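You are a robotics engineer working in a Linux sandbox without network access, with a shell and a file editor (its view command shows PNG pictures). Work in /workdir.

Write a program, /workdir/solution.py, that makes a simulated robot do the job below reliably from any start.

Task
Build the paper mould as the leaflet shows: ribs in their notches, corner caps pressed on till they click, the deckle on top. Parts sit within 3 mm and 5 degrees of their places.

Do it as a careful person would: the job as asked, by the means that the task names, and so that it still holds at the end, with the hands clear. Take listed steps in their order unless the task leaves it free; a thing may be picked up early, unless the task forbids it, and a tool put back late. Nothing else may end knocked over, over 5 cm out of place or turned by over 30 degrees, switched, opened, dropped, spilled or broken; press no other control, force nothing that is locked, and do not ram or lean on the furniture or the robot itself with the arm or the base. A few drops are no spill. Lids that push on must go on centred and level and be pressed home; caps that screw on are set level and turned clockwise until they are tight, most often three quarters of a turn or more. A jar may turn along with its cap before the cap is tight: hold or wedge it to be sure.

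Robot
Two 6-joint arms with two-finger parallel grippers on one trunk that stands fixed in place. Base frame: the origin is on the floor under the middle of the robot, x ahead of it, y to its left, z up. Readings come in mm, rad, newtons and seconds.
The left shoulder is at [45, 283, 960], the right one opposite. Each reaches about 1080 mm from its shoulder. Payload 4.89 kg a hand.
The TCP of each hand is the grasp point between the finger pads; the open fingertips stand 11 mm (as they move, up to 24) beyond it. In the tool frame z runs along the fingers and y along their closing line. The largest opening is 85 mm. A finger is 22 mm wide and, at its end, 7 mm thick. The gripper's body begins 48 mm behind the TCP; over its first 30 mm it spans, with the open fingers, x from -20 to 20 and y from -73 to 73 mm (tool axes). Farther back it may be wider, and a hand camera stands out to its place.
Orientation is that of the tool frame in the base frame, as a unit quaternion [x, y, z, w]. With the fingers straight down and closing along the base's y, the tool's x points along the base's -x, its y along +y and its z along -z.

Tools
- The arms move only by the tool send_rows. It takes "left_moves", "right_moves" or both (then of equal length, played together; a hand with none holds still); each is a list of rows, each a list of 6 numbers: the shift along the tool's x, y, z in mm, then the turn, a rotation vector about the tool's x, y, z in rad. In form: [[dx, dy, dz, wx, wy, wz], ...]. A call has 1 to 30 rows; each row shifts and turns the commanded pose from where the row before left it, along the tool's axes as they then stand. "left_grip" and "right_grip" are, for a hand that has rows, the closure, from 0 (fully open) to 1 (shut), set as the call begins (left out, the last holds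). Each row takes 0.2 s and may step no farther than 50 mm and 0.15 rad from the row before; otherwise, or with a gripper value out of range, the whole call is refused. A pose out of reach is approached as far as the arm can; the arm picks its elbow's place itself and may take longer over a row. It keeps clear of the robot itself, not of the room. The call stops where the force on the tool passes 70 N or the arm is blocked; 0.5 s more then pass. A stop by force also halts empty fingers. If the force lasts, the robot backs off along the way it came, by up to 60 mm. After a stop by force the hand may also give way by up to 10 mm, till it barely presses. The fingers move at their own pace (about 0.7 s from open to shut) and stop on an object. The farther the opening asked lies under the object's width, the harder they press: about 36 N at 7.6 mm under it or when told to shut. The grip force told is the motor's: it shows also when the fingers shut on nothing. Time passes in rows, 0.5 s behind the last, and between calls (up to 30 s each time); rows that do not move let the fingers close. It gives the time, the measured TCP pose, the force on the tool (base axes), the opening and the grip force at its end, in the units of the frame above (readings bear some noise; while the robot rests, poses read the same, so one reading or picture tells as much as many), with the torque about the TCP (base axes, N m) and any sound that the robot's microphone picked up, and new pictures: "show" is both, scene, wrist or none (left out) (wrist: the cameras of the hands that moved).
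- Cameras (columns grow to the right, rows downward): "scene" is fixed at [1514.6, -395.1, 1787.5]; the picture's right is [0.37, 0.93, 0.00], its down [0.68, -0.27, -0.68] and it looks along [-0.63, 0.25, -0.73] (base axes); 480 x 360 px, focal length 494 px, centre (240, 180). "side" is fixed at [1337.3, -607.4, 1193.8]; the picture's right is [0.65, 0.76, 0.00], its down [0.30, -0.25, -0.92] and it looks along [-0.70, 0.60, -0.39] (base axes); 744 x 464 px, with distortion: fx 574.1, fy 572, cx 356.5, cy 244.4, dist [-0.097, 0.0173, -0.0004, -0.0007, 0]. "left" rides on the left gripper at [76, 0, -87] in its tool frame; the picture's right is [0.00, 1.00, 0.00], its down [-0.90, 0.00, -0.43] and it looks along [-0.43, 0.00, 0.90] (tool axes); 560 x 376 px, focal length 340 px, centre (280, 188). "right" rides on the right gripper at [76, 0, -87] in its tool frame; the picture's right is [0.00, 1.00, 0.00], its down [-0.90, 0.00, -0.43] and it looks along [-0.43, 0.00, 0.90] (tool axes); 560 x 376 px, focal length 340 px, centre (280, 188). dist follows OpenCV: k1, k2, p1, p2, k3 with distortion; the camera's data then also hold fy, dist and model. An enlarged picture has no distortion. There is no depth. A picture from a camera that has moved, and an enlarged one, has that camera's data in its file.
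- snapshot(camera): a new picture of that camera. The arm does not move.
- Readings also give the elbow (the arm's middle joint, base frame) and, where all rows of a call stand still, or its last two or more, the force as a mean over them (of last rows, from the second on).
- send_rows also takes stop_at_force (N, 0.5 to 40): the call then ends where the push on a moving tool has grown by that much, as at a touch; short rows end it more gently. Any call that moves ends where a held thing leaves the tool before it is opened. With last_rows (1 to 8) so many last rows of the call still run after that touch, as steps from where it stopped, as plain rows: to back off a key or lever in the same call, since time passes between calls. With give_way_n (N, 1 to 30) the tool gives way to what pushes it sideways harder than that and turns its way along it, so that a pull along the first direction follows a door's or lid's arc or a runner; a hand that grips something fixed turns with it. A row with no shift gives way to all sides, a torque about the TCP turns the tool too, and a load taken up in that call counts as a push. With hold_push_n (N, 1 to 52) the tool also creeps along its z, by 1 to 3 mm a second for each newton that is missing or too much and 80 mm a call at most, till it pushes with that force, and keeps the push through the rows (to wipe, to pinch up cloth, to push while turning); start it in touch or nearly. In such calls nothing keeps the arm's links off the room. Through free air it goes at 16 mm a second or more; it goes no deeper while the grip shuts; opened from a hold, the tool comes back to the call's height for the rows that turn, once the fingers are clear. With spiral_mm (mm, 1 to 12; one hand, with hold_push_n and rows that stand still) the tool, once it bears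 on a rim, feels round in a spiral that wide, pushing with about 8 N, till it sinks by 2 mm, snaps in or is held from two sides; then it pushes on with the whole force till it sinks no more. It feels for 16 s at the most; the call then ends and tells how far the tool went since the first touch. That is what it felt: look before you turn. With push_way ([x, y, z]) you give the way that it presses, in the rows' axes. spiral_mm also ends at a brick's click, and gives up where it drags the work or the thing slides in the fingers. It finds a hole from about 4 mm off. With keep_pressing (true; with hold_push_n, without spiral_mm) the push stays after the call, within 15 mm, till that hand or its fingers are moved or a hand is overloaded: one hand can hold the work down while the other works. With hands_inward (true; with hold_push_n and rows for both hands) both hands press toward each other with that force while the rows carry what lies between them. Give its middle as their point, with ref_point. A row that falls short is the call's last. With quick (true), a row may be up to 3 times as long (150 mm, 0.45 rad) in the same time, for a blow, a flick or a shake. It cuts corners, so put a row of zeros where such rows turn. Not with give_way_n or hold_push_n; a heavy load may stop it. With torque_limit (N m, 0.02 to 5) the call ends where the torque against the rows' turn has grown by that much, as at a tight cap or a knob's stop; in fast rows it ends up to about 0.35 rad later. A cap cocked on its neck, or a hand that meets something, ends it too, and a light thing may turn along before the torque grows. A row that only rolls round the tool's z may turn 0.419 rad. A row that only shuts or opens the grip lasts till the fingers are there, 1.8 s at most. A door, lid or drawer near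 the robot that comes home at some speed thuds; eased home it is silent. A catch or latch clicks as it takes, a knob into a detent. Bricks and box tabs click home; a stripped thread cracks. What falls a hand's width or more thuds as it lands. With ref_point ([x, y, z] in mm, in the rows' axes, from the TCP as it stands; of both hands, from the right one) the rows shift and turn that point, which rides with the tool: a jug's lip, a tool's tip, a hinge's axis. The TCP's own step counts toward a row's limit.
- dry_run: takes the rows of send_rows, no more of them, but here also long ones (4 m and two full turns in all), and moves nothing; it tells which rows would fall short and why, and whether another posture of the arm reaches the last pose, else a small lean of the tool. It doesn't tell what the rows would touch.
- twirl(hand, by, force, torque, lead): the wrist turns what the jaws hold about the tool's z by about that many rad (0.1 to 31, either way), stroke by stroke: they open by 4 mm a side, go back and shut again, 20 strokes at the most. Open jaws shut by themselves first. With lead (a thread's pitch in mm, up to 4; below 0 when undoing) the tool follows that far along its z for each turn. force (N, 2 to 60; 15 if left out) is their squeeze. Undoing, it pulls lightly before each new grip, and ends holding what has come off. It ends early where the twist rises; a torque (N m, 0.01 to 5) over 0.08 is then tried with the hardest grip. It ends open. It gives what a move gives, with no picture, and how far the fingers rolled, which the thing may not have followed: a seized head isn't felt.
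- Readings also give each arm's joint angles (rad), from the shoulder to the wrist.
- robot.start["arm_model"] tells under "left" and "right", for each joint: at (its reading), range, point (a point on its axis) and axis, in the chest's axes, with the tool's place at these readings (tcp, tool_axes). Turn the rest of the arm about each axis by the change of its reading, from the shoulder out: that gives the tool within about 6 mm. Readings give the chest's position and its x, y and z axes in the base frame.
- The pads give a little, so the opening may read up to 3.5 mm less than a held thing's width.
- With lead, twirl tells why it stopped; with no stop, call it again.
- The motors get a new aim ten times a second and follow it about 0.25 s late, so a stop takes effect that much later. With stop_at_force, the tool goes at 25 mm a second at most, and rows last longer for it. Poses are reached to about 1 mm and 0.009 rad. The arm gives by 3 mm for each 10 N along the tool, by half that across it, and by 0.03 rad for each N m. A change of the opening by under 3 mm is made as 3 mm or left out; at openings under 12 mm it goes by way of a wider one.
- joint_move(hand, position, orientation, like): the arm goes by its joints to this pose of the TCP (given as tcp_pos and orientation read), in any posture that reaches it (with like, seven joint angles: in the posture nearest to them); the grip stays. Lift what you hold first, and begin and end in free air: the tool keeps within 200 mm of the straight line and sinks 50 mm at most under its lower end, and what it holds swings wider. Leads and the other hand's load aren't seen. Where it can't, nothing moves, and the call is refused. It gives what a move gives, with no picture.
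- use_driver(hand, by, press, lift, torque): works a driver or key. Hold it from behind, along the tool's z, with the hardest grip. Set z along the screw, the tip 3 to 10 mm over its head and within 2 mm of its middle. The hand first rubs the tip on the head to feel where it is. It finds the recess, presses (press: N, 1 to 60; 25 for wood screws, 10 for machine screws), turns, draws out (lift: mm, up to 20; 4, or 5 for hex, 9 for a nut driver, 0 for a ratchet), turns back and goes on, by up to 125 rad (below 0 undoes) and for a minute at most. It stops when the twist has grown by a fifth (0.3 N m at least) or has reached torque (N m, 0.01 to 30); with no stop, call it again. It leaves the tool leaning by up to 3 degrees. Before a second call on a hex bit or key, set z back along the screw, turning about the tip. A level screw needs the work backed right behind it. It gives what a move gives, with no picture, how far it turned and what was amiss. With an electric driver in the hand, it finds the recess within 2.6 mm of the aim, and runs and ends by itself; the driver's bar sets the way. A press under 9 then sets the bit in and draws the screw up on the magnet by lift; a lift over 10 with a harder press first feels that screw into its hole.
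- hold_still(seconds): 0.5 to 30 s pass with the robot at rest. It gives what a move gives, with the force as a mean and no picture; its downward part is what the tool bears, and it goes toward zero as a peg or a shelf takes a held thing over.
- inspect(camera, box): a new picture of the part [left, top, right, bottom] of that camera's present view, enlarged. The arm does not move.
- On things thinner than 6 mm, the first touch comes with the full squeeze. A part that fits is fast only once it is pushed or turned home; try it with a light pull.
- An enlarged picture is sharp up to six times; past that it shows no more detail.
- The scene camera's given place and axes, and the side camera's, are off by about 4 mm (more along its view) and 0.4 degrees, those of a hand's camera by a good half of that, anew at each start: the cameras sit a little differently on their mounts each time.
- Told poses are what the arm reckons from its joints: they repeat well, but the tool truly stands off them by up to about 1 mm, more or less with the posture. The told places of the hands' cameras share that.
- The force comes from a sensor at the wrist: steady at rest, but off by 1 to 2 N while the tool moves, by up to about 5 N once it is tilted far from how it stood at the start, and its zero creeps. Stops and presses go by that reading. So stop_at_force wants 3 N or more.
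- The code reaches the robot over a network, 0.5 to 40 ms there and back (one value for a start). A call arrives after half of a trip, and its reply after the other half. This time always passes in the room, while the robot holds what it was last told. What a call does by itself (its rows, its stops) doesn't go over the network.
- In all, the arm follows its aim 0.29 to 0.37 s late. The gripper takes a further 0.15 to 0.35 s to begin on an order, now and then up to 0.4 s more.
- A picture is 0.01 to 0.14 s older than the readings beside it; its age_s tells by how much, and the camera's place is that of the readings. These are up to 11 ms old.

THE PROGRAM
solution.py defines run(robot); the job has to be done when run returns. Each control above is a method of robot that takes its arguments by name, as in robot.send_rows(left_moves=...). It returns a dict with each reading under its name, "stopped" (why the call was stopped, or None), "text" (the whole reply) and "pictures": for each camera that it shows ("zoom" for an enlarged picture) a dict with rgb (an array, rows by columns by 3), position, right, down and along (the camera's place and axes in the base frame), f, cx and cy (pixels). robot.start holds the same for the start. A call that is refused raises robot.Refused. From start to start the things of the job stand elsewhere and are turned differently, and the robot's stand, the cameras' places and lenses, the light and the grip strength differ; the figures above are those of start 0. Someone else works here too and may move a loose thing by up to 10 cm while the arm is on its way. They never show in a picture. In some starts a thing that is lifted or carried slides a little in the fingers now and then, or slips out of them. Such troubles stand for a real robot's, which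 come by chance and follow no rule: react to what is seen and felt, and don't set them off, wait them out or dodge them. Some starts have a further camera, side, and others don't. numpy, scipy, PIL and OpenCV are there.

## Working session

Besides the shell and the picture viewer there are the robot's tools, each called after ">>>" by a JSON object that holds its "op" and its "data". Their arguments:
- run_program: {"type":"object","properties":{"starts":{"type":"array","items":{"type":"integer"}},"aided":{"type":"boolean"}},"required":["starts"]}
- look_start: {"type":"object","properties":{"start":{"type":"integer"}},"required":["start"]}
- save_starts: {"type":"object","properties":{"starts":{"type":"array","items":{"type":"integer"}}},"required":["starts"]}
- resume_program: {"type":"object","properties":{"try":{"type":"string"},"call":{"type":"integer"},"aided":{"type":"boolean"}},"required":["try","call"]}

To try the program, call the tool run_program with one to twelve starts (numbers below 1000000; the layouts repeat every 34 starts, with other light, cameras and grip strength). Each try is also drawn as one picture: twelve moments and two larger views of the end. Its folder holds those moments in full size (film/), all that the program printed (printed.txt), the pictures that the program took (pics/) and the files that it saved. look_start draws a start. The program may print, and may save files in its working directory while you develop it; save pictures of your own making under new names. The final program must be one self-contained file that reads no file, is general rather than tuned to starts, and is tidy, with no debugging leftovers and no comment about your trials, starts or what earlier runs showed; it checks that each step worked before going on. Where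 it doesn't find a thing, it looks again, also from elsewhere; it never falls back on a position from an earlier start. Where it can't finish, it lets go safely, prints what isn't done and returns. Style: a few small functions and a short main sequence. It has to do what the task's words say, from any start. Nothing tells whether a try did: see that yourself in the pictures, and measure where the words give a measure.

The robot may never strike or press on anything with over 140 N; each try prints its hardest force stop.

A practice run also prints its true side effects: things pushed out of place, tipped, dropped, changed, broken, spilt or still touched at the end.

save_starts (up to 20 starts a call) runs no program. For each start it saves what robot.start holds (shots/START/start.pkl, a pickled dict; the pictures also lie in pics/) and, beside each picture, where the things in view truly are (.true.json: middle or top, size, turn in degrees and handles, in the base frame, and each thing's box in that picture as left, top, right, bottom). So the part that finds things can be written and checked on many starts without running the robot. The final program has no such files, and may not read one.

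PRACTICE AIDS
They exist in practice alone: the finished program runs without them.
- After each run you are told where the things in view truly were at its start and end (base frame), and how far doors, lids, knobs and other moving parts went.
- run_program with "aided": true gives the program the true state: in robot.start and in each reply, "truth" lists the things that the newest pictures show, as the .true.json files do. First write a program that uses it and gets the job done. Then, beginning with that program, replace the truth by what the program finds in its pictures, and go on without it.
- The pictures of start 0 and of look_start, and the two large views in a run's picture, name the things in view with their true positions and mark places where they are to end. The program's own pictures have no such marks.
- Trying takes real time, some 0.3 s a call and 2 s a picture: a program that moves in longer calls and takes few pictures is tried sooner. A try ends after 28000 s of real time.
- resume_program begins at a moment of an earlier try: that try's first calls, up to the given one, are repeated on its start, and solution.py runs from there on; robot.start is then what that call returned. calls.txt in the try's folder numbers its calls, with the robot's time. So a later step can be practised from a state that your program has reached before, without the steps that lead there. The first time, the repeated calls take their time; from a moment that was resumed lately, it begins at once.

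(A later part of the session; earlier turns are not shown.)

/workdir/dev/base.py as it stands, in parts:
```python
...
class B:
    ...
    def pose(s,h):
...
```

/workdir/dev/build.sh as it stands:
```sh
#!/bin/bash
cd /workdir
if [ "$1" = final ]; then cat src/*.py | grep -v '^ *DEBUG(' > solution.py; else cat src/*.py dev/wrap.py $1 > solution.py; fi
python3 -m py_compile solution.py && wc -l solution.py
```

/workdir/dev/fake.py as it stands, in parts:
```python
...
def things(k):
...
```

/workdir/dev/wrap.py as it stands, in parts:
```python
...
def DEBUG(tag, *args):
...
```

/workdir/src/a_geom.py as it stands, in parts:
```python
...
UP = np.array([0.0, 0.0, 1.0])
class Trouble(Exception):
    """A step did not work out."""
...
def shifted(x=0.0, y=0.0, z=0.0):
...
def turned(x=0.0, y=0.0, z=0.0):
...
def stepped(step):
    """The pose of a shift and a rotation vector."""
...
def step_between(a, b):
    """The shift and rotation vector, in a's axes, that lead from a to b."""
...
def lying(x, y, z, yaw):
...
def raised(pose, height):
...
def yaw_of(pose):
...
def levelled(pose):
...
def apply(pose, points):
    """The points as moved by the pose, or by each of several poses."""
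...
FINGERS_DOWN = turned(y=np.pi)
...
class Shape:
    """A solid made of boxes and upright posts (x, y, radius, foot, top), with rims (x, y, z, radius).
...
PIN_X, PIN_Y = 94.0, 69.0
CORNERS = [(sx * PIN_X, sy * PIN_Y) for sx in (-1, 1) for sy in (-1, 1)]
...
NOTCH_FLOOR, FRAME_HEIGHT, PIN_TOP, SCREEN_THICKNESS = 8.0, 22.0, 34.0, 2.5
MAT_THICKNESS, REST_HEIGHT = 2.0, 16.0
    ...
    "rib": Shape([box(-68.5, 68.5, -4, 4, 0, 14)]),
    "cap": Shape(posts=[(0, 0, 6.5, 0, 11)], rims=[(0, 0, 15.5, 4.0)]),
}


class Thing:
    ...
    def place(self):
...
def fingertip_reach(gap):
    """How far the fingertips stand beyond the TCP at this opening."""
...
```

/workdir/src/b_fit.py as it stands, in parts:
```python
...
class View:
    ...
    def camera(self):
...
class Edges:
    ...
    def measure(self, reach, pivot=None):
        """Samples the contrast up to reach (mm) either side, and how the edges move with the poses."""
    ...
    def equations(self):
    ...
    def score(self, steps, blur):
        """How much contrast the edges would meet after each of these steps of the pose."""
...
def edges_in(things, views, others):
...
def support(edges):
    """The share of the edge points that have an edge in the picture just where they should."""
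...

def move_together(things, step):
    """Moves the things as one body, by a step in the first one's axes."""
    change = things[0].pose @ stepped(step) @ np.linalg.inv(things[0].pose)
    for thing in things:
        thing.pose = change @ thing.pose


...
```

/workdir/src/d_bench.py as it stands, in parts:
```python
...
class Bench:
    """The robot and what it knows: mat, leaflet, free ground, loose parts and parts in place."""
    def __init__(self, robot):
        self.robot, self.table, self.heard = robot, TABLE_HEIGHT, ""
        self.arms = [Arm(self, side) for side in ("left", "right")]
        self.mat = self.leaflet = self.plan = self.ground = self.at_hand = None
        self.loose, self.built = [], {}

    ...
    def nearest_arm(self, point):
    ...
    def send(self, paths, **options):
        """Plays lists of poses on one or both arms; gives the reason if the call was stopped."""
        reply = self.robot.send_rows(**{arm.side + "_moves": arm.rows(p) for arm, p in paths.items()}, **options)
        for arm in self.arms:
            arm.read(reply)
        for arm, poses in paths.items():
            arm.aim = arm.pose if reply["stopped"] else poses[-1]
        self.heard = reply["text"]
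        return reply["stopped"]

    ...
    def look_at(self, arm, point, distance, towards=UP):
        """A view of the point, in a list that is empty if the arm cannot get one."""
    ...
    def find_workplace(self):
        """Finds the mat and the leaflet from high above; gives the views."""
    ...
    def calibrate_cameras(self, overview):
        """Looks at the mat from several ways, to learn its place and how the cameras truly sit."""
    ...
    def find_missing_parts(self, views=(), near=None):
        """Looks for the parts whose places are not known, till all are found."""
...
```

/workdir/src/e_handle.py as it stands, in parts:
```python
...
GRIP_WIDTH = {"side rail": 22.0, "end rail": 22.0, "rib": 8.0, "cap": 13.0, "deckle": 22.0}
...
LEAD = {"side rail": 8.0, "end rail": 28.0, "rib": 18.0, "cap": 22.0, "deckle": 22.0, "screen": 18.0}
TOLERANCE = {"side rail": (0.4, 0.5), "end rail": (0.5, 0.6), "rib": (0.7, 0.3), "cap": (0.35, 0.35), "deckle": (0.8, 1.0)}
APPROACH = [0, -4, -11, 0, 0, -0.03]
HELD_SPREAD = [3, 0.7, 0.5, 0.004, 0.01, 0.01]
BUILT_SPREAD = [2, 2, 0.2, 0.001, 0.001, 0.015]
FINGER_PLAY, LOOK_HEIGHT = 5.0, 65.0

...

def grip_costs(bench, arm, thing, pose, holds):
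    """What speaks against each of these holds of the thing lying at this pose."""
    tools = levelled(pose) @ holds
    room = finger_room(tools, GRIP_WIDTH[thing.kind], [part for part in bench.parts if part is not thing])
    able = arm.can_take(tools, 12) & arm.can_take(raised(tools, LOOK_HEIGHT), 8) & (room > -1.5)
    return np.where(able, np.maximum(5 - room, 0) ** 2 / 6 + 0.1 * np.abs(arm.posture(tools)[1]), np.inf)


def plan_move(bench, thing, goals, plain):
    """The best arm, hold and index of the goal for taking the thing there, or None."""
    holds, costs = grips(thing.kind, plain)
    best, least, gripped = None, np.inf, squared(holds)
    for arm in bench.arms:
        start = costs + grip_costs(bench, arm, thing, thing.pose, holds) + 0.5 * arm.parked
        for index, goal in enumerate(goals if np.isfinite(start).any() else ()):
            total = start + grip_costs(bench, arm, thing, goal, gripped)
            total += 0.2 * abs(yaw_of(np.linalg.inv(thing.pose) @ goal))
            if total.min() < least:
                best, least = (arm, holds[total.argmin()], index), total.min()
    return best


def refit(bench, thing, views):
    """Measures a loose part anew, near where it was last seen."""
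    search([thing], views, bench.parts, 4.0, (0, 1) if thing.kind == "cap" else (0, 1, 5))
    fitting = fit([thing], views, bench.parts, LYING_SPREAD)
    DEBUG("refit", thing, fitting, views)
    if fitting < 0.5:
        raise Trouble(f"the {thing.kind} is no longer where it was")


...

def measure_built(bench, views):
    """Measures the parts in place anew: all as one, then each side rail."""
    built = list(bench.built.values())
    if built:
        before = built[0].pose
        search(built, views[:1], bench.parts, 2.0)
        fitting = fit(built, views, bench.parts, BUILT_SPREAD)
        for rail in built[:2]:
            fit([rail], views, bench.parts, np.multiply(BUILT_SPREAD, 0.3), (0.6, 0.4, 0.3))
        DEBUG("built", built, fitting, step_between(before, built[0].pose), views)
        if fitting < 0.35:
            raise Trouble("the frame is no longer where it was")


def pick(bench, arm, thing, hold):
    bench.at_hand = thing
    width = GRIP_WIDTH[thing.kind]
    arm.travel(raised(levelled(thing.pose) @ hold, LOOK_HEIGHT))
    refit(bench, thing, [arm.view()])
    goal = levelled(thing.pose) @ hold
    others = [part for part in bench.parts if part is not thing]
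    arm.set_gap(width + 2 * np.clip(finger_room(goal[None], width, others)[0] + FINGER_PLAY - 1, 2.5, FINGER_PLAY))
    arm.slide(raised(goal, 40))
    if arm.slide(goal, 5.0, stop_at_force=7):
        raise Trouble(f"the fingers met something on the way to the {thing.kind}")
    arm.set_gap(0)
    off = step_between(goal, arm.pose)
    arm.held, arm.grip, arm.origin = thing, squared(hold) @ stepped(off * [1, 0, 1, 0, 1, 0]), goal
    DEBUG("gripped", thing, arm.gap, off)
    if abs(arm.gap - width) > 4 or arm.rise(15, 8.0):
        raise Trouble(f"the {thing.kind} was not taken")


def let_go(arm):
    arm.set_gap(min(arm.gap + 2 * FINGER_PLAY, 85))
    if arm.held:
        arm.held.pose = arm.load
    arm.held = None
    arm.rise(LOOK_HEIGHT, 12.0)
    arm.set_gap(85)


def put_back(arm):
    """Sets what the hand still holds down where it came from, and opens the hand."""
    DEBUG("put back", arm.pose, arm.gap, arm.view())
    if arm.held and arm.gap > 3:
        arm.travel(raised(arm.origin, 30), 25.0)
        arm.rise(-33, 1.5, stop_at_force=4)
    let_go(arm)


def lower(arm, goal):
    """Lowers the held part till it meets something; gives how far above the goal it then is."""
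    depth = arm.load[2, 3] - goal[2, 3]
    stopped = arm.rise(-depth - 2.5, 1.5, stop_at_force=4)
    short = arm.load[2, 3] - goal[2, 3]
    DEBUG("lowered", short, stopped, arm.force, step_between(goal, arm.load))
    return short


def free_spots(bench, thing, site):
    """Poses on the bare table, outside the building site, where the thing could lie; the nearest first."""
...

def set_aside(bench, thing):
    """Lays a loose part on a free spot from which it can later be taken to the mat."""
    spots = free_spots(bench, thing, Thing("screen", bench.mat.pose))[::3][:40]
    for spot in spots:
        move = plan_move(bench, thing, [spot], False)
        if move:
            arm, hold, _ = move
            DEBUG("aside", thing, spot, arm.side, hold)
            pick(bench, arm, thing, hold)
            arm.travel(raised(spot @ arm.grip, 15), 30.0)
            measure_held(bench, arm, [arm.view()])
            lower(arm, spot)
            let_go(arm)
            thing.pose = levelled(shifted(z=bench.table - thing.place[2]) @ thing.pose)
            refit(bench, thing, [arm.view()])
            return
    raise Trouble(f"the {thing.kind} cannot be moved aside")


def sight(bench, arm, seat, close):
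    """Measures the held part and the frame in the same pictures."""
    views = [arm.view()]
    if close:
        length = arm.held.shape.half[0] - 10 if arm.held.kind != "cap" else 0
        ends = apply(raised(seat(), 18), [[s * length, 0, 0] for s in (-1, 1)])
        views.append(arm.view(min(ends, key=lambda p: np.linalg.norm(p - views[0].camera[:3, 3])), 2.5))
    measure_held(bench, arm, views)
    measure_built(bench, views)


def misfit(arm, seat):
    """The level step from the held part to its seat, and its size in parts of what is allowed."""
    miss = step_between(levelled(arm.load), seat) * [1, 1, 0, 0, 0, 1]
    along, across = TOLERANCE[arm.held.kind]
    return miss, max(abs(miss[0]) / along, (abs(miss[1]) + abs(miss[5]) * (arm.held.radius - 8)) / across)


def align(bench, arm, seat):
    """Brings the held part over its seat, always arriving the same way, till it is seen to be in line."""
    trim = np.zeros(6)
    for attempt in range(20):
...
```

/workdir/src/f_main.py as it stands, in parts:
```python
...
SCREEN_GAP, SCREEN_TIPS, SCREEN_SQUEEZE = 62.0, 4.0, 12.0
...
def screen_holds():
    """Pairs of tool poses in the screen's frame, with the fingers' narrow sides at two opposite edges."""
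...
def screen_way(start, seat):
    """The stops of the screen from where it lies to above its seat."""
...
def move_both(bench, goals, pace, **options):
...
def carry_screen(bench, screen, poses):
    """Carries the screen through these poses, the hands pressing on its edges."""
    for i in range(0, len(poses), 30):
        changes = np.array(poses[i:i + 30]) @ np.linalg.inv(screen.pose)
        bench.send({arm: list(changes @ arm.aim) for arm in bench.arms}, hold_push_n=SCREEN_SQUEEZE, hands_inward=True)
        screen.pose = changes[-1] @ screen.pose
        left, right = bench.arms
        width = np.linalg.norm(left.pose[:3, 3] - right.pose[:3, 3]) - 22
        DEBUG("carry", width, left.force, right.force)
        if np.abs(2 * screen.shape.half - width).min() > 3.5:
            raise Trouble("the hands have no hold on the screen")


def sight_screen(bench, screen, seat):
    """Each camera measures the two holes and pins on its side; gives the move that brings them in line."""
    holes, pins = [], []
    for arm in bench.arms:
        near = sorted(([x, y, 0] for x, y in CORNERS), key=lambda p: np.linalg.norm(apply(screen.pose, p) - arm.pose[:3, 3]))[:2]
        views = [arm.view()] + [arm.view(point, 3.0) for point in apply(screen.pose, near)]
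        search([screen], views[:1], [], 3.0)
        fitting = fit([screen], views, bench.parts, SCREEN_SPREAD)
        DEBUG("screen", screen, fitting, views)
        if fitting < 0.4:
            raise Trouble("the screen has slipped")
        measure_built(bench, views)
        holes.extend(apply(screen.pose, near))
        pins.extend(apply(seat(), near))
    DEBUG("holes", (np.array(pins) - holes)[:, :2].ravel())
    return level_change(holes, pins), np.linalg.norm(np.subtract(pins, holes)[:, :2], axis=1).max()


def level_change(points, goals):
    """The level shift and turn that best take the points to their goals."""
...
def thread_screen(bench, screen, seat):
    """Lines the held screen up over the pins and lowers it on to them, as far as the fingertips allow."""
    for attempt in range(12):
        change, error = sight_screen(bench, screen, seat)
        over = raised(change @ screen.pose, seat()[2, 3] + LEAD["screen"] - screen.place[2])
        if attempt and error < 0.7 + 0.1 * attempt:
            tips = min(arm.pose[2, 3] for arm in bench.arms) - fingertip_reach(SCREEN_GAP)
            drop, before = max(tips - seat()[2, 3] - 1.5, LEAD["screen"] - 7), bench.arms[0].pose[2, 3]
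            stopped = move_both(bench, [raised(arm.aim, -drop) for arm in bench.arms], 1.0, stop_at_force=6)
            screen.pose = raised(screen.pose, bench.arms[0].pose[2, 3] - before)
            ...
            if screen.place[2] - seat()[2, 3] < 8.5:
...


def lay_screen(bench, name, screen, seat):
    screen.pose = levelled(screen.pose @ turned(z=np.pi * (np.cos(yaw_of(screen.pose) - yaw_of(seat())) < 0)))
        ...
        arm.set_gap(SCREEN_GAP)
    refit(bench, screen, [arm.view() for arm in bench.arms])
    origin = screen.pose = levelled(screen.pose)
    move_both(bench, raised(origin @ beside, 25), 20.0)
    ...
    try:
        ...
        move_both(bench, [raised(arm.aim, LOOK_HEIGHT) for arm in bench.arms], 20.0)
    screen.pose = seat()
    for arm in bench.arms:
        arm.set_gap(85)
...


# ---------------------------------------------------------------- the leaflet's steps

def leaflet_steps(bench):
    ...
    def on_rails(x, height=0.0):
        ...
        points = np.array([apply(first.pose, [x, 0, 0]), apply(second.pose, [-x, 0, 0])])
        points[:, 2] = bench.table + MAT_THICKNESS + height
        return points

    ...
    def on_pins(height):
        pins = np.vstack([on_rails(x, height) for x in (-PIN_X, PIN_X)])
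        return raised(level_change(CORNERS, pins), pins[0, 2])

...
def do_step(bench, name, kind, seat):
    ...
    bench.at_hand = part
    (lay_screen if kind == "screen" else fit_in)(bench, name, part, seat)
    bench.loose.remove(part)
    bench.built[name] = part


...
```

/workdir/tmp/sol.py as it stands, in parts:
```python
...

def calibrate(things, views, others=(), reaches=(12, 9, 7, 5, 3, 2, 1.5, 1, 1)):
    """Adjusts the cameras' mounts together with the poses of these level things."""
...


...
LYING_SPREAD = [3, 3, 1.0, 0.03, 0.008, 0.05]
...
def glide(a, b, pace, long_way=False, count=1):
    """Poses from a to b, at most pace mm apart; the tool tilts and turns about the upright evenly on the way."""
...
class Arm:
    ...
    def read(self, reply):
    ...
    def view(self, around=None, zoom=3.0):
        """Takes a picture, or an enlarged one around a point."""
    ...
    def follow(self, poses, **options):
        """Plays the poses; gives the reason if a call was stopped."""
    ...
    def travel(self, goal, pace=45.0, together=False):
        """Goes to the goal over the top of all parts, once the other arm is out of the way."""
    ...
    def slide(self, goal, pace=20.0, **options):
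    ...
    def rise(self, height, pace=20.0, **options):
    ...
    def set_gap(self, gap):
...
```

```bash
cd /workdir && python3 - <<'E'
p='src/b_fit.py'; s=open(p).read()
a=s.index('def move_together('); b=s.index('def calibrate(')
s=s[:a]+'''def move_together(things, pivot, step):
    """Moves the things as one body, by a step in the pivot's axes; gives the moved pivot."""
    change = pivot @ stepped(step) @ np.linalg.inv(pivot)
    for thing in things:
        thing.pose = change @ thing.pose
    return change @ pivot


def search(things, views, others, reach, axes=(0, 1, 5), pivot=None):
    """Moves the things as one, by up to reach along or about these axes, to where they fit best."""
    edges, pivot = edges_in(things, views, others), things[0].pose if pivot is None else pivot
    if not edges:
        return
    steps = np.zeros((13 ** len(axes), 6))
    steps[:, axes] = list(itertools.product(np.linspace(-reach, reach, 13), repeat=len(axes)))
    worth = 1 - 0.02 * (steps ** 2).sum(1) / reach ** 2
    steps[:, 3:] /= max(things[0].radius, 40)
    for e in edges:
        e.measure(2 * reach, pivot)
    worth *= sum(e.score(steps, reach / 10) for e in edges)
    move_together(things, pivot, steps[worth.argmax()])


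def fit(things, views, others, spread, reaches=(1.5, 1.0, 0.6, 0.4), pivot=None):
    """Refines the pose of things that move as one, known to within spread; gives the support."""
    edges, start = edges_in(things, views, others), things[0].pose if pivot is None else pivot
    prior, pivot = np.diag(1 / np.square(spread)), start
    for reach in reaches if edges else ():
        lhs, rhs = prior.copy(), -prior @ step_between(start, pivot)
        for e in edges:
            e.measure(reach, pivot)
            offset, weight = e.equations()
            lhs += e.by_pose.T * weight @ e.by_pose
            rhs += e.by_pose.T * weight @ offset
        pivot = move_together(things, pivot, np.linalg.solve(lhs, rhs))
    return support(edges)


'''+s[b:]
open(p,'w').write(s)

p='src/a_geom.py'; s=open(p).read()
s=s.replace('''    "cap": Shape(posts=[(0, 0, 6.5, 0, 11)], rims=[(0, 0, 15.5, 4.0)]),
''','''    "cap": Shape(posts=[(0, 0, 6.5, 0, 11)], rims=[(0, 0, 15.5, 4.0)]),
    "pin": Shape(posts=[(0, 0, 3, -1, 6.5)], rims=[(0, 0, PIN_TOP - FRAME_HEIGHT - SCREEN_THICKNESS, 1.8)]),
''')
open(p,'w').write(s)

p='src/d_bench.py'; s=open(p).read()
s=s.replace('TABLE_HEIGHT, ""','TABLE_HEIGHT, []').replace('''        self.heard = reply["text"]
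''','''        self.heard.append(str(reply.get("heard")))
''')
open(p,'w').write(s)

p='src/e_handle.py'; s=open(p).read()
s=s.replace('''HELD_SPREAD = [3, 0.7, 0.5, 0.004, 0.01, 0.01]
BUILT_SPREAD = [2, 2, 0.2, 0.001, 0.001, 0.015]
''','''HELD_SPREAD = [3, 0.7, 0.7, 0.004, 0.02, 0.01]
FRAME_SPREAD = [2, 2, 0.7, 0.003, 0.003, 0.015]
FLAT_SPREAD = [1.5, 1.5, 0.01, 0.0001, 0.0001, 0.015]
''')
a=s.index('def refit('); b=s.index('def pick(')
s=s[:a]+'''def refit(bench, thing, view):
    """Measures a loose part anew, near where it was last seen."""
    search([thing], [view], bench.parts, 4.0, (0, 1) if thing.kind == "cap" else (0, 1, 5))
    fitting = fit([thing], [view], bench.parts, LYING_SPREAD)
    DEBUG("refit", thing, fitting, [view])
    if fitting < 0.5:
        raise Trouble(f"the {thing.kind} is no longer where it was")


def measure_held(bench, arm, views):
    """Finds how the part sits in the fingers; it may have slid along the pads or turned between them."""
    thing, pads, trials = arm.held, arm.pose @ shifted(z=18), []
    for reach in (0, 3.0, 8.0):
        thing.pose = arm.load
        if reach:
            search([thing], views, [], reach, (0, 2, 4), pads)
        trials.append((fit([thing], views, bench.parts, HELD_SPREAD, pivot=pads) - reach / 100, thing.pose))
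    fitting, thing.pose = max(trials, key=lambda trial: trial[0])
    DEBUG("held", thing, [t[0] for t in trials], step_between(arm.load, thing.pose), views)
    arm.grip = np.linalg.inv(thing.pose) @ arm.pose
    if fitting < 0.4 or abs(arm.gap - GRIP_WIDTH[thing.kind]) > 4:
        raise Trouble(f"the {thing.kind} does not sit in the fingers")


def measure_frame(bench, views):
    """Measures the parts in place anew, as one body."""
    built = list(bench.built.values())
    if built:
        before = built[0].pose
        middle = before @ shifted(y=PIN_Y)
        middle = move_together(built, middle, step_between(middle, levelled(middle)))
        search(built, views[:1], bench.parts, 3.0, pivot=middle)
        fitting = fit(built, views, bench.parts, FRAME_SPREAD, pivot=built[0].pose @ shifted(y=PIN_Y))
        DEBUG("built", built, fitting, step_between(before, built[0].pose), views)
        if fitting < 0.35:
            raise Trouble("the frame is no longer where it was")


def inspect_frame(bench, arm, thing, seat):
    """Measures each part in place from above; tells whether this further one is in its seat."""
    middle = seat()[:3, 3] if thing.kind == "cap" else bench.mat.place + 20 * UP
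    views = bench.look_at(arm, middle, 180 if thing.kind == "cap" else 260)
    if not views:
        raise Trouble("the frame cannot be looked at")
    views += [arm.view(point, 2.0) for point in ([middle] if thing.kind == "cap" else middle + bench.mat.pose[:3, 1] * [[-45], [45]])]
    thing.pose = seat()
    measure_frame(bench, views)
    for part in bench.built.values() if "screen" not in bench.built else ():
        if thing.kind != "screen":
            fit([part], views, bench.parts, FLAT_SPREAD, (1.0, 0.6, 0.4))
    thing.pose = seat()
    search([thing], views, bench.parts, 2.0, (0, 1))
    fitting = fit([thing], views, bench.parts, FLAT_SPREAD)
    off = step_between(seat(), thing.pose)
    DEBUG("placed", thing, fitting, off, views)
    return fitting > 0.55 and np.hypot(*off[:2]) < 2.5


'''+s[b:]
s=s.replace("refit(bench, thing, [arm.view()])","refit(bench, thing, arm.view())")
s=s.replace("def lower(arm, goal):","def lower(arm, goal, force=4.0):").replace("1.5, stop_at_force=4)\n    short","1.5, stop_at_force=force)\n    short")
a=s.index('def set_aside('); 
s=s[:a]+'''def set_aside(bench, thing):
    """Lays a loose part on a free spot from which it can later be taken to the mat."""
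    goals = [bench.mat.pose @ lying(0, 0, 40, k * np.pi / 2) for k in range(4)]
    for spot in free_spots(bench, thing, Thing("screen", bench.mat.pose))[::3][:80]:
        move = plan_move(bench, thing, spot, goals, True) and plan_move(bench, thing, thing.pose, [spot], False)
        if move:
            arm, hold, _ = move
            DEBUG("aside", thing, spot, arm.side, hold)
            pick(bench, arm, thing, hold)
            arm.travel(raised(spot @ arm.grip, 15), 30.0)
            measure_held(bench, arm, [arm.view()])
            arm.slide(raised(spot @ arm.grip, 10))
            lower(arm, spot)
            let_go(arm)
            thing.pose = levelled(shifted(z=bench.table - thing.place[2]) @ thing.pose)
            refit(bench, thing, arm.view())
            return
    raise Trouble(f"the {thing.kind} cannot be moved aside")


def sight(bench, arm, seat, close):
    """Measures the held part and the frame in the same pictures."""
    views = [arm.view()]
    if close:
        length = arm.held.shape.half[0] - 10 if arm.held.kind != "cap" else 0
        ends = apply(raised(seat(), 18), [[s * length, 0, 0] for s in (-1, 1)])
        views.append(arm.view(min(ends, key=lambda p: np.linalg.norm(p - views[0].camera[:3, 3])), 2.5))
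    measure_held(bench, arm, views)
    measure_frame(bench, views)
    if close and arm.held.kind == "cap":
        pin, others = Thing("pin", seat()), [arm.held, bench.built["screen"]]
        search([pin], views, others, 2.0, (0, 1))
        fitting = fit([pin], views, others, FLAT_SPREAD, (0.8, 0.5, 0.3))
        DEBUG("pin", fitting, step_between(seat(), pin.pose), views)
        if fitting > 0.5:
            move_together(bench.built.values(), np.eye(4), np.r_[pin.place - seat()[:3, 3], 0, 0, 0])


def misfit(arm, seat):
    """The level step from the held part to its seat, and its size in parts of what is allowed."""
    miss = step_between(levelled(arm.load), seat) * [1, 1, 0, 0, 0, 1]
    along, across = TOLERANCE[arm.held.kind]
    return miss, max(abs(miss[0]) / along, (abs(miss[1]) + abs(miss[5]) * (arm.held.radius - 8)) / across)


def align(bench, arm, seat):
    """Brings the held part over its seat, always arriving the same way, till it is seen to be in line."""
    trim = np.zeros(6)
    for attempt in range(20):
        aim = raised(seat() @ stepped(trim), LEAD[arm.held.kind]) @ arm.grip
        if arm.follow(glide(arm.aim, aim @ stepped(APPROACH), 15) + [raised(aim, h) for h in (9, 6, 3, 0)]):
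            raise Trouble(f"the {arm.held.kind} was lost over its place")
        miss, size = misfit(arm, seat())
        trim += 0.7 * miss
        DEBUG("settle", attempt, miss, size)
        if size < 1 + 0.05 * attempt or attempt == 0:
            sight(bench, arm, seat, True)
            DEBUG("align", attempt, *misfit(arm, seat()))
            if misfit(arm, seat())[1] < 1 + 0.05 * attempt:
                return


def insert(bench, arm, seat):
    """Lines the held part up and lowers it, anew for as long as it meets something on the way."""
    kind = arm.held.kind
    for attempt in range(6):
        align(bench, arm, seat)
        short = lower(arm, seat(), 5.0 if kind in ("rib", "side rail") else 9.0)
        if short < (4.5 if kind == "cap" else 3.0):
            return
        if arm.rise(LEAD[kind] + 5 - short, 6.0):
            break
    raise Trouble(f"the {kind} does not go into its place")


def press_cap(bench, arm, seat):
    """Presses the cap with the shut fingertips, harder and harder, till it clicks."""
    start = len(bench.heard)
    tips = levelled(shifted(*seat[:3, 3] - arm.aim[:3, 3]) @ arm.aim @ FINGERS_DOWN) @ shifted(z=15.5) @ FINGERS_DOWN
    arm.set_gap(0)
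    arm.slide(tips @ shifted(z=-fingertip_reach(0) - 5), 10.0)
    zero = arm.force[2]
    for _ in range(16):
        arm.follow([raised(arm.aim, -2.0)] * 2)
        DEBUG("pressed", arm.pose[2, 3] - 24 - tips[2, 3], arm.force, bench.heard[-1])
        if clicked(bench, start) or arm.force[2] - zero > 56:
            break
    arm.rise(LOOK_HEIGHT, 10.0)
    arm.set_gap(85)


def clicked(bench, since):
    return any("snap" in sound or "click" in sound for sound in bench.heard[since:])


def fit_in(bench, thing, seat):
    """Takes a loose part to its seat, by way of a free spot if one hold cannot do it; gives the arm."""
    turns = {"side rail": [0], "cap": np.arange(12) * np.pi / 6}.get(thing.kind, [0, np.pi])
    goals = [seat() @ turned(z=turn) for turn in turns]
    move = plan_move(bench, thing, thing.pose, goals, thing.kind != "deckle")
    if not move:
        set_aside(bench, thing)
        move = plan_move(bench, thing, thing.pose, goals, False)
    if not move:
        raise Trouble(f"no hold takes the {thing.kind} to its place")
    arm, hold, index = move
    DEBUG("fit in", arm.side, hold)

    def goal():
        return seat() @ turned(z=turns[index])

    pick(bench, arm, thing, hold)
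    arm.travel(raised(goal() @ arm.grip, 55 if thing.kind != "cap" else 35), 30.0)
    sight(bench, arm, goal, False)
    since = len(bench.heard)
    insert(bench, arm, goal)
    let_go(arm, 25 if thing.kind == "cap" else LOOK_HEIGHT)
    if thing.kind == "cap" and not clicked(bench, since):
        press_cap(bench, arm, seat())
        if not clicked(bench, since):
            raise Trouble("the cap did not click")
    return arm
'''
s=s.replace('''def plan_move(bench, thing, goals, plain):
    """The best arm, hold and index of the goal for taking the thing there, or None."""''','''def plan_move(bench, thing, pose, goals, plain):
    """The best arm, hold and index of the goal for taking the thing there from this pose, or None."""''')
s=s.replace("grip_costs(bench, arm, thing, thing.pose, holds)","grip_costs(bench, arm, thing, pose, holds)").replace("np.linalg.inv(thing.pose) @ goal))","np.linalg.inv(pose) @ goal))")
s=s.replace("def let_go(arm):","def let_go(arm, height=LOOK_HEIGHT):").replace("    arm.rise(LOOK_HEIGHT, 12.0)\n    arm.set_gap(85)","    arm.rise(height, 12.0)\n    arm.set_gap(85)")
open(p,'w').write(s)

p='src/f_main.py'; s=open(p).read()
s=s.replace("measure_built(","measure_frame(")
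s=s.replace('''    DEBUG("holes", (np.array(pins) - holes)[:, :2].ravel())
    return level_change(holes, pins), np.linalg.norm(np.subtract(pins, holes)[:, :2], axis=1).max()''','''    change = level_change(holes, pins)
    DEBUG("holes", (np.array(pins) - holes)[:, :2].ravel(), np.linalg.norm(apply(change, holes) - holes, axis=1).max())
    return change, np.linalg.norm(apply(change, holes) - holes, axis=1).max()''')
s=s.replace("error < 0.7 + 0.1 * attempt","error < 0.5 + 0.1 * attempt")
s=s.replace('''    refit(bench, screen, [arm.view() for arm in bench.arms])
''','''    for arm in bench.arms:
        refit(bench, screen, arm.view())
''')
s=s.replace("def lay_screen(bench, name, screen, seat):","def lay_screen(bench, screen, seat):")
a=s.index("    screen.pose = seat()\n"); b=s.index("# ---------------------------------------------------------------- the leaflet's steps")
s=s[:a]+'''    for arm in bench.arms:
        arm.set_gap(85)
    return bench.nearest_arm(screen.place)


'''+s[b:]
s=s.replace("points[:, 2] = bench.table + MAT_THICKNESS + height","points[:, 2] += height")
s=s.replace("return raised(level_change(CORNERS, pins), pins[0, 2])","return raised(level_change(CORNERS, pins), pins[:, 2].mean())")
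s=s.replace('''    (lay_screen if kind == "screen" else fit_in)(bench, name, part, seat)
''','''    if np.abs(part.outline - Thing(kind, seat()).outline)[:, :2].max() < 2:
        arm = bench.nearest_arm(part.place)
    else:
        arm = (lay_screen if kind == "screen" else fit_in)(bench, part, seat)
    if not inspect_frame(bench, arm, part, seat):
        raise Trouble(f"the {name} is not in its place")
''')
s=s.replace("bench.send({arm: list(changes @ arm.aim) for arm in bench.arms}, hold_push_n=SCREEN_SQUEEZE, hands_inward=True)","bench.send({arm: list(changes @ arm.aim) for arm in bench.arms}, hold_push_n=SCREEN_SQUEEZE, hands_inward=True)")
open(p,'w').write(s)
E
cat > dev/p7.py <<'E'
def _run(robot):
    bench = Bench(robot); DEBUG("bench", bench)
    overview = bench.find_workplace()
    bench.find_missing_parts(overview + bench.calibrate_cameras(overview))
    screen = [p for p in bench.loose if p.kind == "screen"][0]
    V = int(np.argmin([np.hypot(*(screen.place[:2] - p)) for p in ((350, 85), (380, 123), (412, 32), (368, 120))]))
    seat = bench.mat.pose @ shifted(z=24)
    screen.pose = levelled(screen.pose @ turned(z=np.pi * (np.cos(yaw_of(screen.pose)) < 0)))
    hold = list(screen_holds())[1]; beside = hold @ shifted(x=5)
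    for arm, tool in zip(bench.arms, beside):
        arm.travel(raised(screen.pose @ tool, LOOK_HEIGHT), together=arm is bench.arms[1])
        arm.set_gap(SCREEN_GAP)
    for arm in bench.arms: refit(bench, screen, arm.view())
    origin = screen.pose = levelled(screen.pose)
    move_both(bench, raised(origin @ beside, 25), 20.0)
    move_both(bench, origin @ beside, 4.0, stop_at_force=7)
    carry_screen(bench, screen, [origin] * 8)
    way = screen_way(origin, seat)
    carry_screen(bench, screen, glide(screen.pose, way[0], 10.0))
    def show(tag):
        DEBUG(tag, V, [a.pose for a in bench.arms], [a.force for a in bench.arms], np.linalg.norm(bench.arms[0].pose[:3, 3] - bench.arms[1].pose[:3, 3]))
    for stop in way[1:] + way[1::-1] + way[1:] + way[1::-1]:
        if V == 0:
            poses = glide(screen.pose, stop, 10.0)
            for i in range(0, len(poses), 3):
                carry_screen(bench, screen, poses[i:i + 3]); show("go")
        elif V == 1:
            carry_screen(bench, screen, glide(screen.pose, stop, 4.0)); show("go")
        elif V == 2:
            changes = np.array(glide(screen.pose, stop, 10.0)) @ np.linalg.inv(screen.pose)
            bench.send({arm: list(changes @ arm.aim) for arm in bench.arms}); screen.pose = stop; show("go")
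            carry_screen(bench, screen, [stop] * 2)
        else:
            mid = {a: a.aim @ shifted(x=-116) for a in bench.arms}
            changes = np.array(glide(screen.pose, stop, 10.0)) @ np.linalg.inv(screen.pose)
            rows = {a.side + "_moves": [[float(v) for v in step_between(p, q)] for p, q in zip([mid[a]] + list(changes @ mid[a]), changes @ mid[a])] for a in bench.arms}
            r = robot.send_rows(**rows, hold_push_n=12, hands_inward=True, ref_point=[-116.0, 0, 0])
            for a in bench.arms: a.read(r); a.aim = changes[-1] @ a.aim
            screen.pose = stop; show("go")
            carry_screen(bench, screen, [stop] * 2)
E
dev/build.sh dev/p7.py
```

```text
1452 solution.pyTraceback (most recent call last):
  File "<stdin>", line 2, in <module>
ValueError: substring not found
```

>>> {"op": "run_program", "data": {"starts": [0,1,2,3]}}

```text
start 0: the program ran to its end; ended at 89 s after 50 calls; force stops 0; side effects: none; picture: runs/017_start0/film.png
truly, at the start (base frame, mm): labelled side rail middle [650.0, -49.0, 759.0], turned 0.0 degrees; plain side rail middle [685.0, -174.0, 757.0], turned -178.0 degrees; end rail middle [490.0, -113.0, 751.0], turned 15.0 degrees; end rail middle [426.0, -101.0, 751.0], turned 0.0 degrees; mould rib middle [637.0, -121.0, 747.0], turned 85.0 degrees; mould rib middle [745.0, 102.0, 749.0], turned -162.0 degrees; mould rib middle [883.0, -118.0, 747.0], turned -14.0 degrees; mould rib middle [968.0, -133.0, 747.0], turned -154.0 degrees; wire screen middle [350.0, 85.0, 757.0], turned -5.0 degrees; deckle frame middle [912.0, 69.0, 746.0], turned -1.0 degrees; corner cap middle [343.0, -36.0, 748.0], turned 53.0 degrees; corner cap middle [656.0, -4.0, 750.0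], turned -149.0 degrees; corner cap middle [383.0, -116.0, 748.0], turned -163.0 degrees; corner cap middle [621.0, 67.0, 750.0], turned -63.0 degrees; mould leaflet middle [694.0, 328.0, 873.0], turned 8.0 degrees
truly, at the end (base frame, mm): labelled side rail middle [650.0, -49.0, 759.0], turned 0.0 degrees; plain side rail middle [685.0, -174.0, 757.0], turned -178.0 degrees; end rail middle [490.0, -113.0, 751.0], turned 15.0 degrees; end rail middle [426.0, -101.0, 751.0], turned 0.0 degrees; mould rib middle [637.0, -121.0, 747.0], turned 85.0 degrees; mould rib middle [745.0, 102.0, 749.0], turned -162.0 degrees; mould rib middle [883.0, -118.0, 747.0], turned -14.0 degrees; mould rib middle [968.0, -133.0, 747.0], turned -154.0 degrees; wire screen middle [350.0, 85.0, 757.0], turned -5.0 degrees; deckle frame middle [912.0, 69.0, 746.0], turned -1.0 degrees; corner cap middle [343.0, -36.0, 748.0], turned 53.0 degrees; corner cap middle [656.0, -4.0, 750.0], turned -149.0 degrees; corner cap middle [383.0, -116.0, 748.0], turned -163.0 degrees; corner cap middle [621.0, 67.0, 750.0], turned -63.0 degrees; mould leaflet middle [694.0, 328.0, 873.0], turned 8.0 degrees
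^^^^^^^^^^^^^^^^^^^^^^^^^^^^^^^^^^^^^^^^^^^^^^^^^^^^^^^^^^^^^^^^^^^^^^^
  File "solution.py", line 346, in search
    edges = edges_in(things, views, others)
  File "solution.py", line 323, in edges_in
    found = [Edges(thing, view, others) for thing in things for view in views]
                                                                        ^^^^^
TypeError: 'View' object is not iterable

start 1: the program ran to its end; ended at 189 s after 108 calls; force stops 0; side effects: none; picture: runs/017_start1/film.png
truly, at the start (base frame, mm): labelled side rail middle [611.0, -94.0, 758.0], turned -3.0 degrees; plain side rail middle [612.0, -145.0, 757.0], turned 179.0 degrees; end rail middle [449.0, -113.0, 751.0], turned -10.0 degrees; end rail middle [350.0, -101.0, 751.0], turned 173.0 degrees; mould rib middle [563.0, 44.0, 749.0], turned -7.0 degrees; mould rib middle [755.0, -114.0, 747.0], turned 0.0 degrees; mould rib middle [845.0, -93.0, 747.0], turned 1.0 degrees; mould rib middle [917.0, -133.0, 747.0], turned 157.0 degrees; wire screen middle [368.0, 120.0, 757.0], turned -4.0 degrees; deckle frame middle [861.0, 78.0, 746.0], turned 180.0 degrees; corner cap middle [286.0, -136.0, 748.0], turned -50.0 degrees; corner cap middle [354.0, -209.0, 748.0], turned 105.0 degrees; corner cap middle [548.0, -198.0, 748.0], turned -4.0 degrees; corner cap middle [400.0, -184.0, 748.0], turned 108.0 degrees; mould leaflet middle [593.0, 346.0, 873.0], turned 2.0 degrees
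truly, at the end (base frame, mm): labelled side rail middle [611.0, -94.0, 758.0], turned -3.0 degrees; plain side rail middle [612.0, -145.0, 757.0], turned 179.0 degrees; end rail middle [449.0, -113.0, 751.0], turned -10.0 degrees; end rail middle [350.0, -101.0, 751.0], turned 173.0 degrees; mould rib middle [563.0, 44.0, 749.0], turned -7.0 degrees; mould rib middle [755.0, -114.0, 747.0], turned 0.0 degrees; mould rib middle [845.0, -93.0, 747.0], turned 1.0 degrees; mould rib middle [917.0, -133.0, 747.0], turned 157.0 degrees; wire screen middle [368.0, 120.0, 757.0], turned -4.0 degrees; deckle frame middle [861.0, 78.0, 746.0], turned 180.0 degrees; corner cap middle [286.0, -136.0, 748.0], turned -50.0 degrees; corner cap middle [354.0, -209.0, 748.0], turned 105.0 degrees; corner cap middle [548.0, -198.0, 748.0], turned -4.0 degrees; corner cap middle [400.0, -184.0, 748.0], turned 108.0 degrees; mould leaflet middle [593.0, 346.0, 873.0], turned 2.0 degrees
^^^^^^^^^^^^^^^^^^^^^^^^^^^^^^^^^^^^^^^^^^^^^^^^^^^^^^^^^^^^^^^^^^^^^^^
  File "solution.py", line 346, in search
    edges = edges_in(things, views, others)
  File "solution.py", line 323, in edges_in
    found = [Edges(thing, view, others) for thing in things for view in views]
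                                                                        ^^^^^
TypeError: 'View' object is not iterable

start 2: the program ran to its end; ended at 156 s after 90 calls; force stops 0; side effects: none; picture: runs/017_start2/film.png
truly, at the start (base frame, mm): labelled side rail middle [701.0, -79.0, 759.0], turned -158.0 degrees; plain side rail middle [721.0, -181.0, 757.0], turned 169.0 degrees; end rail middle [619.0, 38.0, 753.0], turned -124.0 degrees; end rail middle [397.0, -73.0, 751.0], turned -10.0 degrees; mould rib middle [889.0, -114.0, 747.0], turned 3.0 degrees; mould rib middle [848.0, -131.0, 747.0], turned 0.0 degrees; mould rib middle [1029.0, -114.0, 747.0], turned 1.0 degrees; mould rib middle [950.0, -124.0, 747.0], turned -6.0 degrees; wire screen middle [380.0, 123.0, 757.0], turned -8.0 degrees; deckle frame middle [928.0, 101.0, 746.0], turned -165.0 degrees; corner cap middle [565.0, -157.0, 748.0], turned 177.0 degrees; corner cap middle [298.0, -133.0, 748.0], turned 88.0 degrees; corner cap middle [446.0, -192.0, 748.0], turned -87.0 degrees; corner cap middle [305.0, 2.0, 748.0], turned -43.0 degrees; mould leaflet middle [594.0, 338.0, 873.0], turned 1.0 degrees
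truly, at the end (base frame, mm): labelled side rail middle [701.0, -79.0, 759.0], turned -158.0 degrees; plain side rail middle [721.0, -181.0, 757.0], turned 169.0 degrees; end rail middle [619.0, 38.0, 753.0], turned -124.0 degrees; end rail middle [397.0, -73.0, 751.0], turned -10.0 degrees; mould rib middle [889.0, -114.0, 747.0], turned 3.0 degrees; mould rib middle [848.0, -131.0, 747.0], turned 0.0 degrees; mould rib middle [1029.0, -114.0, 747.0], turned 1.0 degrees; mould rib middle [950.0, -124.0, 747.0], turned -6.0 degrees; wire screen middle [380.0, 123.0, 757.0], turned -8.0 degrees; deckle frame middle [928.0, 101.0, 746.0], turned -165.0 degrees; corner cap middle [565.0, -157.0, 748.0], turned 177.0 degrees; corner cap middle [298.0, -133.0, 748.0], turned 88.0 degrees; corner cap middle [446.0, -192.0, 748.0], turned -87.0 degrees; corner cap middle [305.0, 2.0, 748.0], turned -43.0 degrees; mould leaflet middle [594.0, 338.0, 873.0], turned 1.0 degrees
^^^^^^^^^^^^^^^^^^^^^^^^^^^^^^^^^^^^^^^^^^^^^^^^^^^^^^^^^^^^^^^^^^^^^^^
  File "solution.py", line 346, in search
    edges = edges_in(things, views, others)
  File "solution.py", line 323, in edges_in
    found = [Edges(thing, view, others) for thing in things for view in views]
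                                                                        ^^^^^
TypeError: 'View' object is not iterable

start 3: the program ran to its end; ended at 86 s after 50 calls; force stops 0; side effects: none; picture: runs/017_start3/film.png
truly, at the start (base frame, mm): labelled side rail middle [700.0, -99.0, 759.0], turned 0.0 degrees; plain side rail middle [695.0, -195.0, 757.0], turned -178.0 degrees; end rail middle [532.0, -150.0, 751.0], turned 1.0 degrees; end rail middle [459.0, -158.0, 751.0], turned -9.0 degrees; mould rib middle [754.0, -22.0, 749.0], turned -124.0 degrees; mould rib middle [630.0, 2.0, 749.0], turned -152.0 degrees; mould rib middle [899.0, -217.0, 747.0], turned -118.0 degrees; mould rib middle [1083.0, -202.0, 747.0], turned 141.0 degrees; wire screen middle [412.0, 32.0, 757.0], turned -3.0 degrees; deckle frame middle [1006.0, 47.0, 746.0], turned 19.0 degrees; corner cap middle [570.0, -134.0, 748.0], turned 4.0 degrees; corner cap middle [656.0, -244.0, 748.0], turned -39.0 degrees; corner cap middle [648.0, -155.0, 748.0], turned 22.0 degrees; corner cap middle [356.0, -135.0, 748.0], turned 110.0 degrees; mould leaflet middle [596.0, 260.0, 873.0], turned -7.0 degrees
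truly, at the end (base frame, mm): labelled side rail middle [700.0, -99.0, 759.0], turned 0.0 degrees; plain side rail middle [695.0, -195.0, 757.0], turned -178.0 degrees; end rail middle [532.0, -150.0, 751.0], turned 1.0 degrees; end rail middle [459.0, -158.0, 751.0], turned -9.0 degrees; mould rib middle [754.0, -22.0, 749.0], turned -124.0 degrees; mould rib middle [630.0, 2.0, 749.0], turned -152.0 degrees; mould rib middle [899.0, -217.0, 747.0], turned -118.0 degrees; mould rib middle [1083.0, -202.0, 747.0], turned 141.0 degrees; wire screen middle [412.0, 32.0, 757.0], turned -3.0 degrees; deckle frame middle [1006.0, 47.0, 746.0], turned 19.0 degrees; corner cap middle [570.0, -134.0, 748.0], turned 4.0 degrees; corner cap middle [656.0, -244.0, 748.0], turned -39.0 degrees; corner cap middle [648.0, -155.0, 748.0], turned 22.0 degrees; corner cap middle [356.0, -135.0, 748.0], turned 110.0 degrees; mould leaflet middle [596.0, 260.0, 873.0], turned -7.0 degrees
^^^^^^^^^^^^^^^^^^^^^^^^^^^^^^^^^^^^^^^^^^^^^^^^^^^^^^^^^^^^^^^^^^^^^^^
  File "solution.py", line 346, in search
    edges = edges_in(things, views, others)
  File "solution.py", line 323, in edges_in
    found = [Edges(thing, view, others) for thing in things for view in views]
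                                                                        ^^^^^
TypeError: 'View' object is not iterable
```

```bash
cd /workdir && for k in 0 2 3 1; do python3 dev/sum.py 017_start$k go,CRASH,STOPPED,carry 190 | sed 's/Traceback.*Trouble/Trouble/' | awk 'NR<4 || !/carry/' | cut -c1-200 | head -12; done
```

```text
== 017_start0
[] ^   File "solution.py", line 346, in search     edges = edges_in(things, views, others)   File "solution.py", line 323, in edges_in     found = [Edges(thing, view, others) for thing in things for v
== 017_start2
[] ^   File "solution.py", line 346, in search     edges = edges_in(things, views, others)   File "solution.py", line 323, in edges_in     found = [Edges(thing, view, others) for thing in things for v
== 017_start3
[] ^   File "solution.py", line 346, in search     edges = edges_in(things, views, others)   File "solution.py", line 323, in edges_in     found = [Edges(thing, view, others) for thing in things for v
== 017_start1
[] ^   File "solution.py", line 346, in search     edges = edges_in(things, views, others)   File "solution.py", line 323, in edges_in     found = [Edges(thing, view, others) for thing in things for v
```

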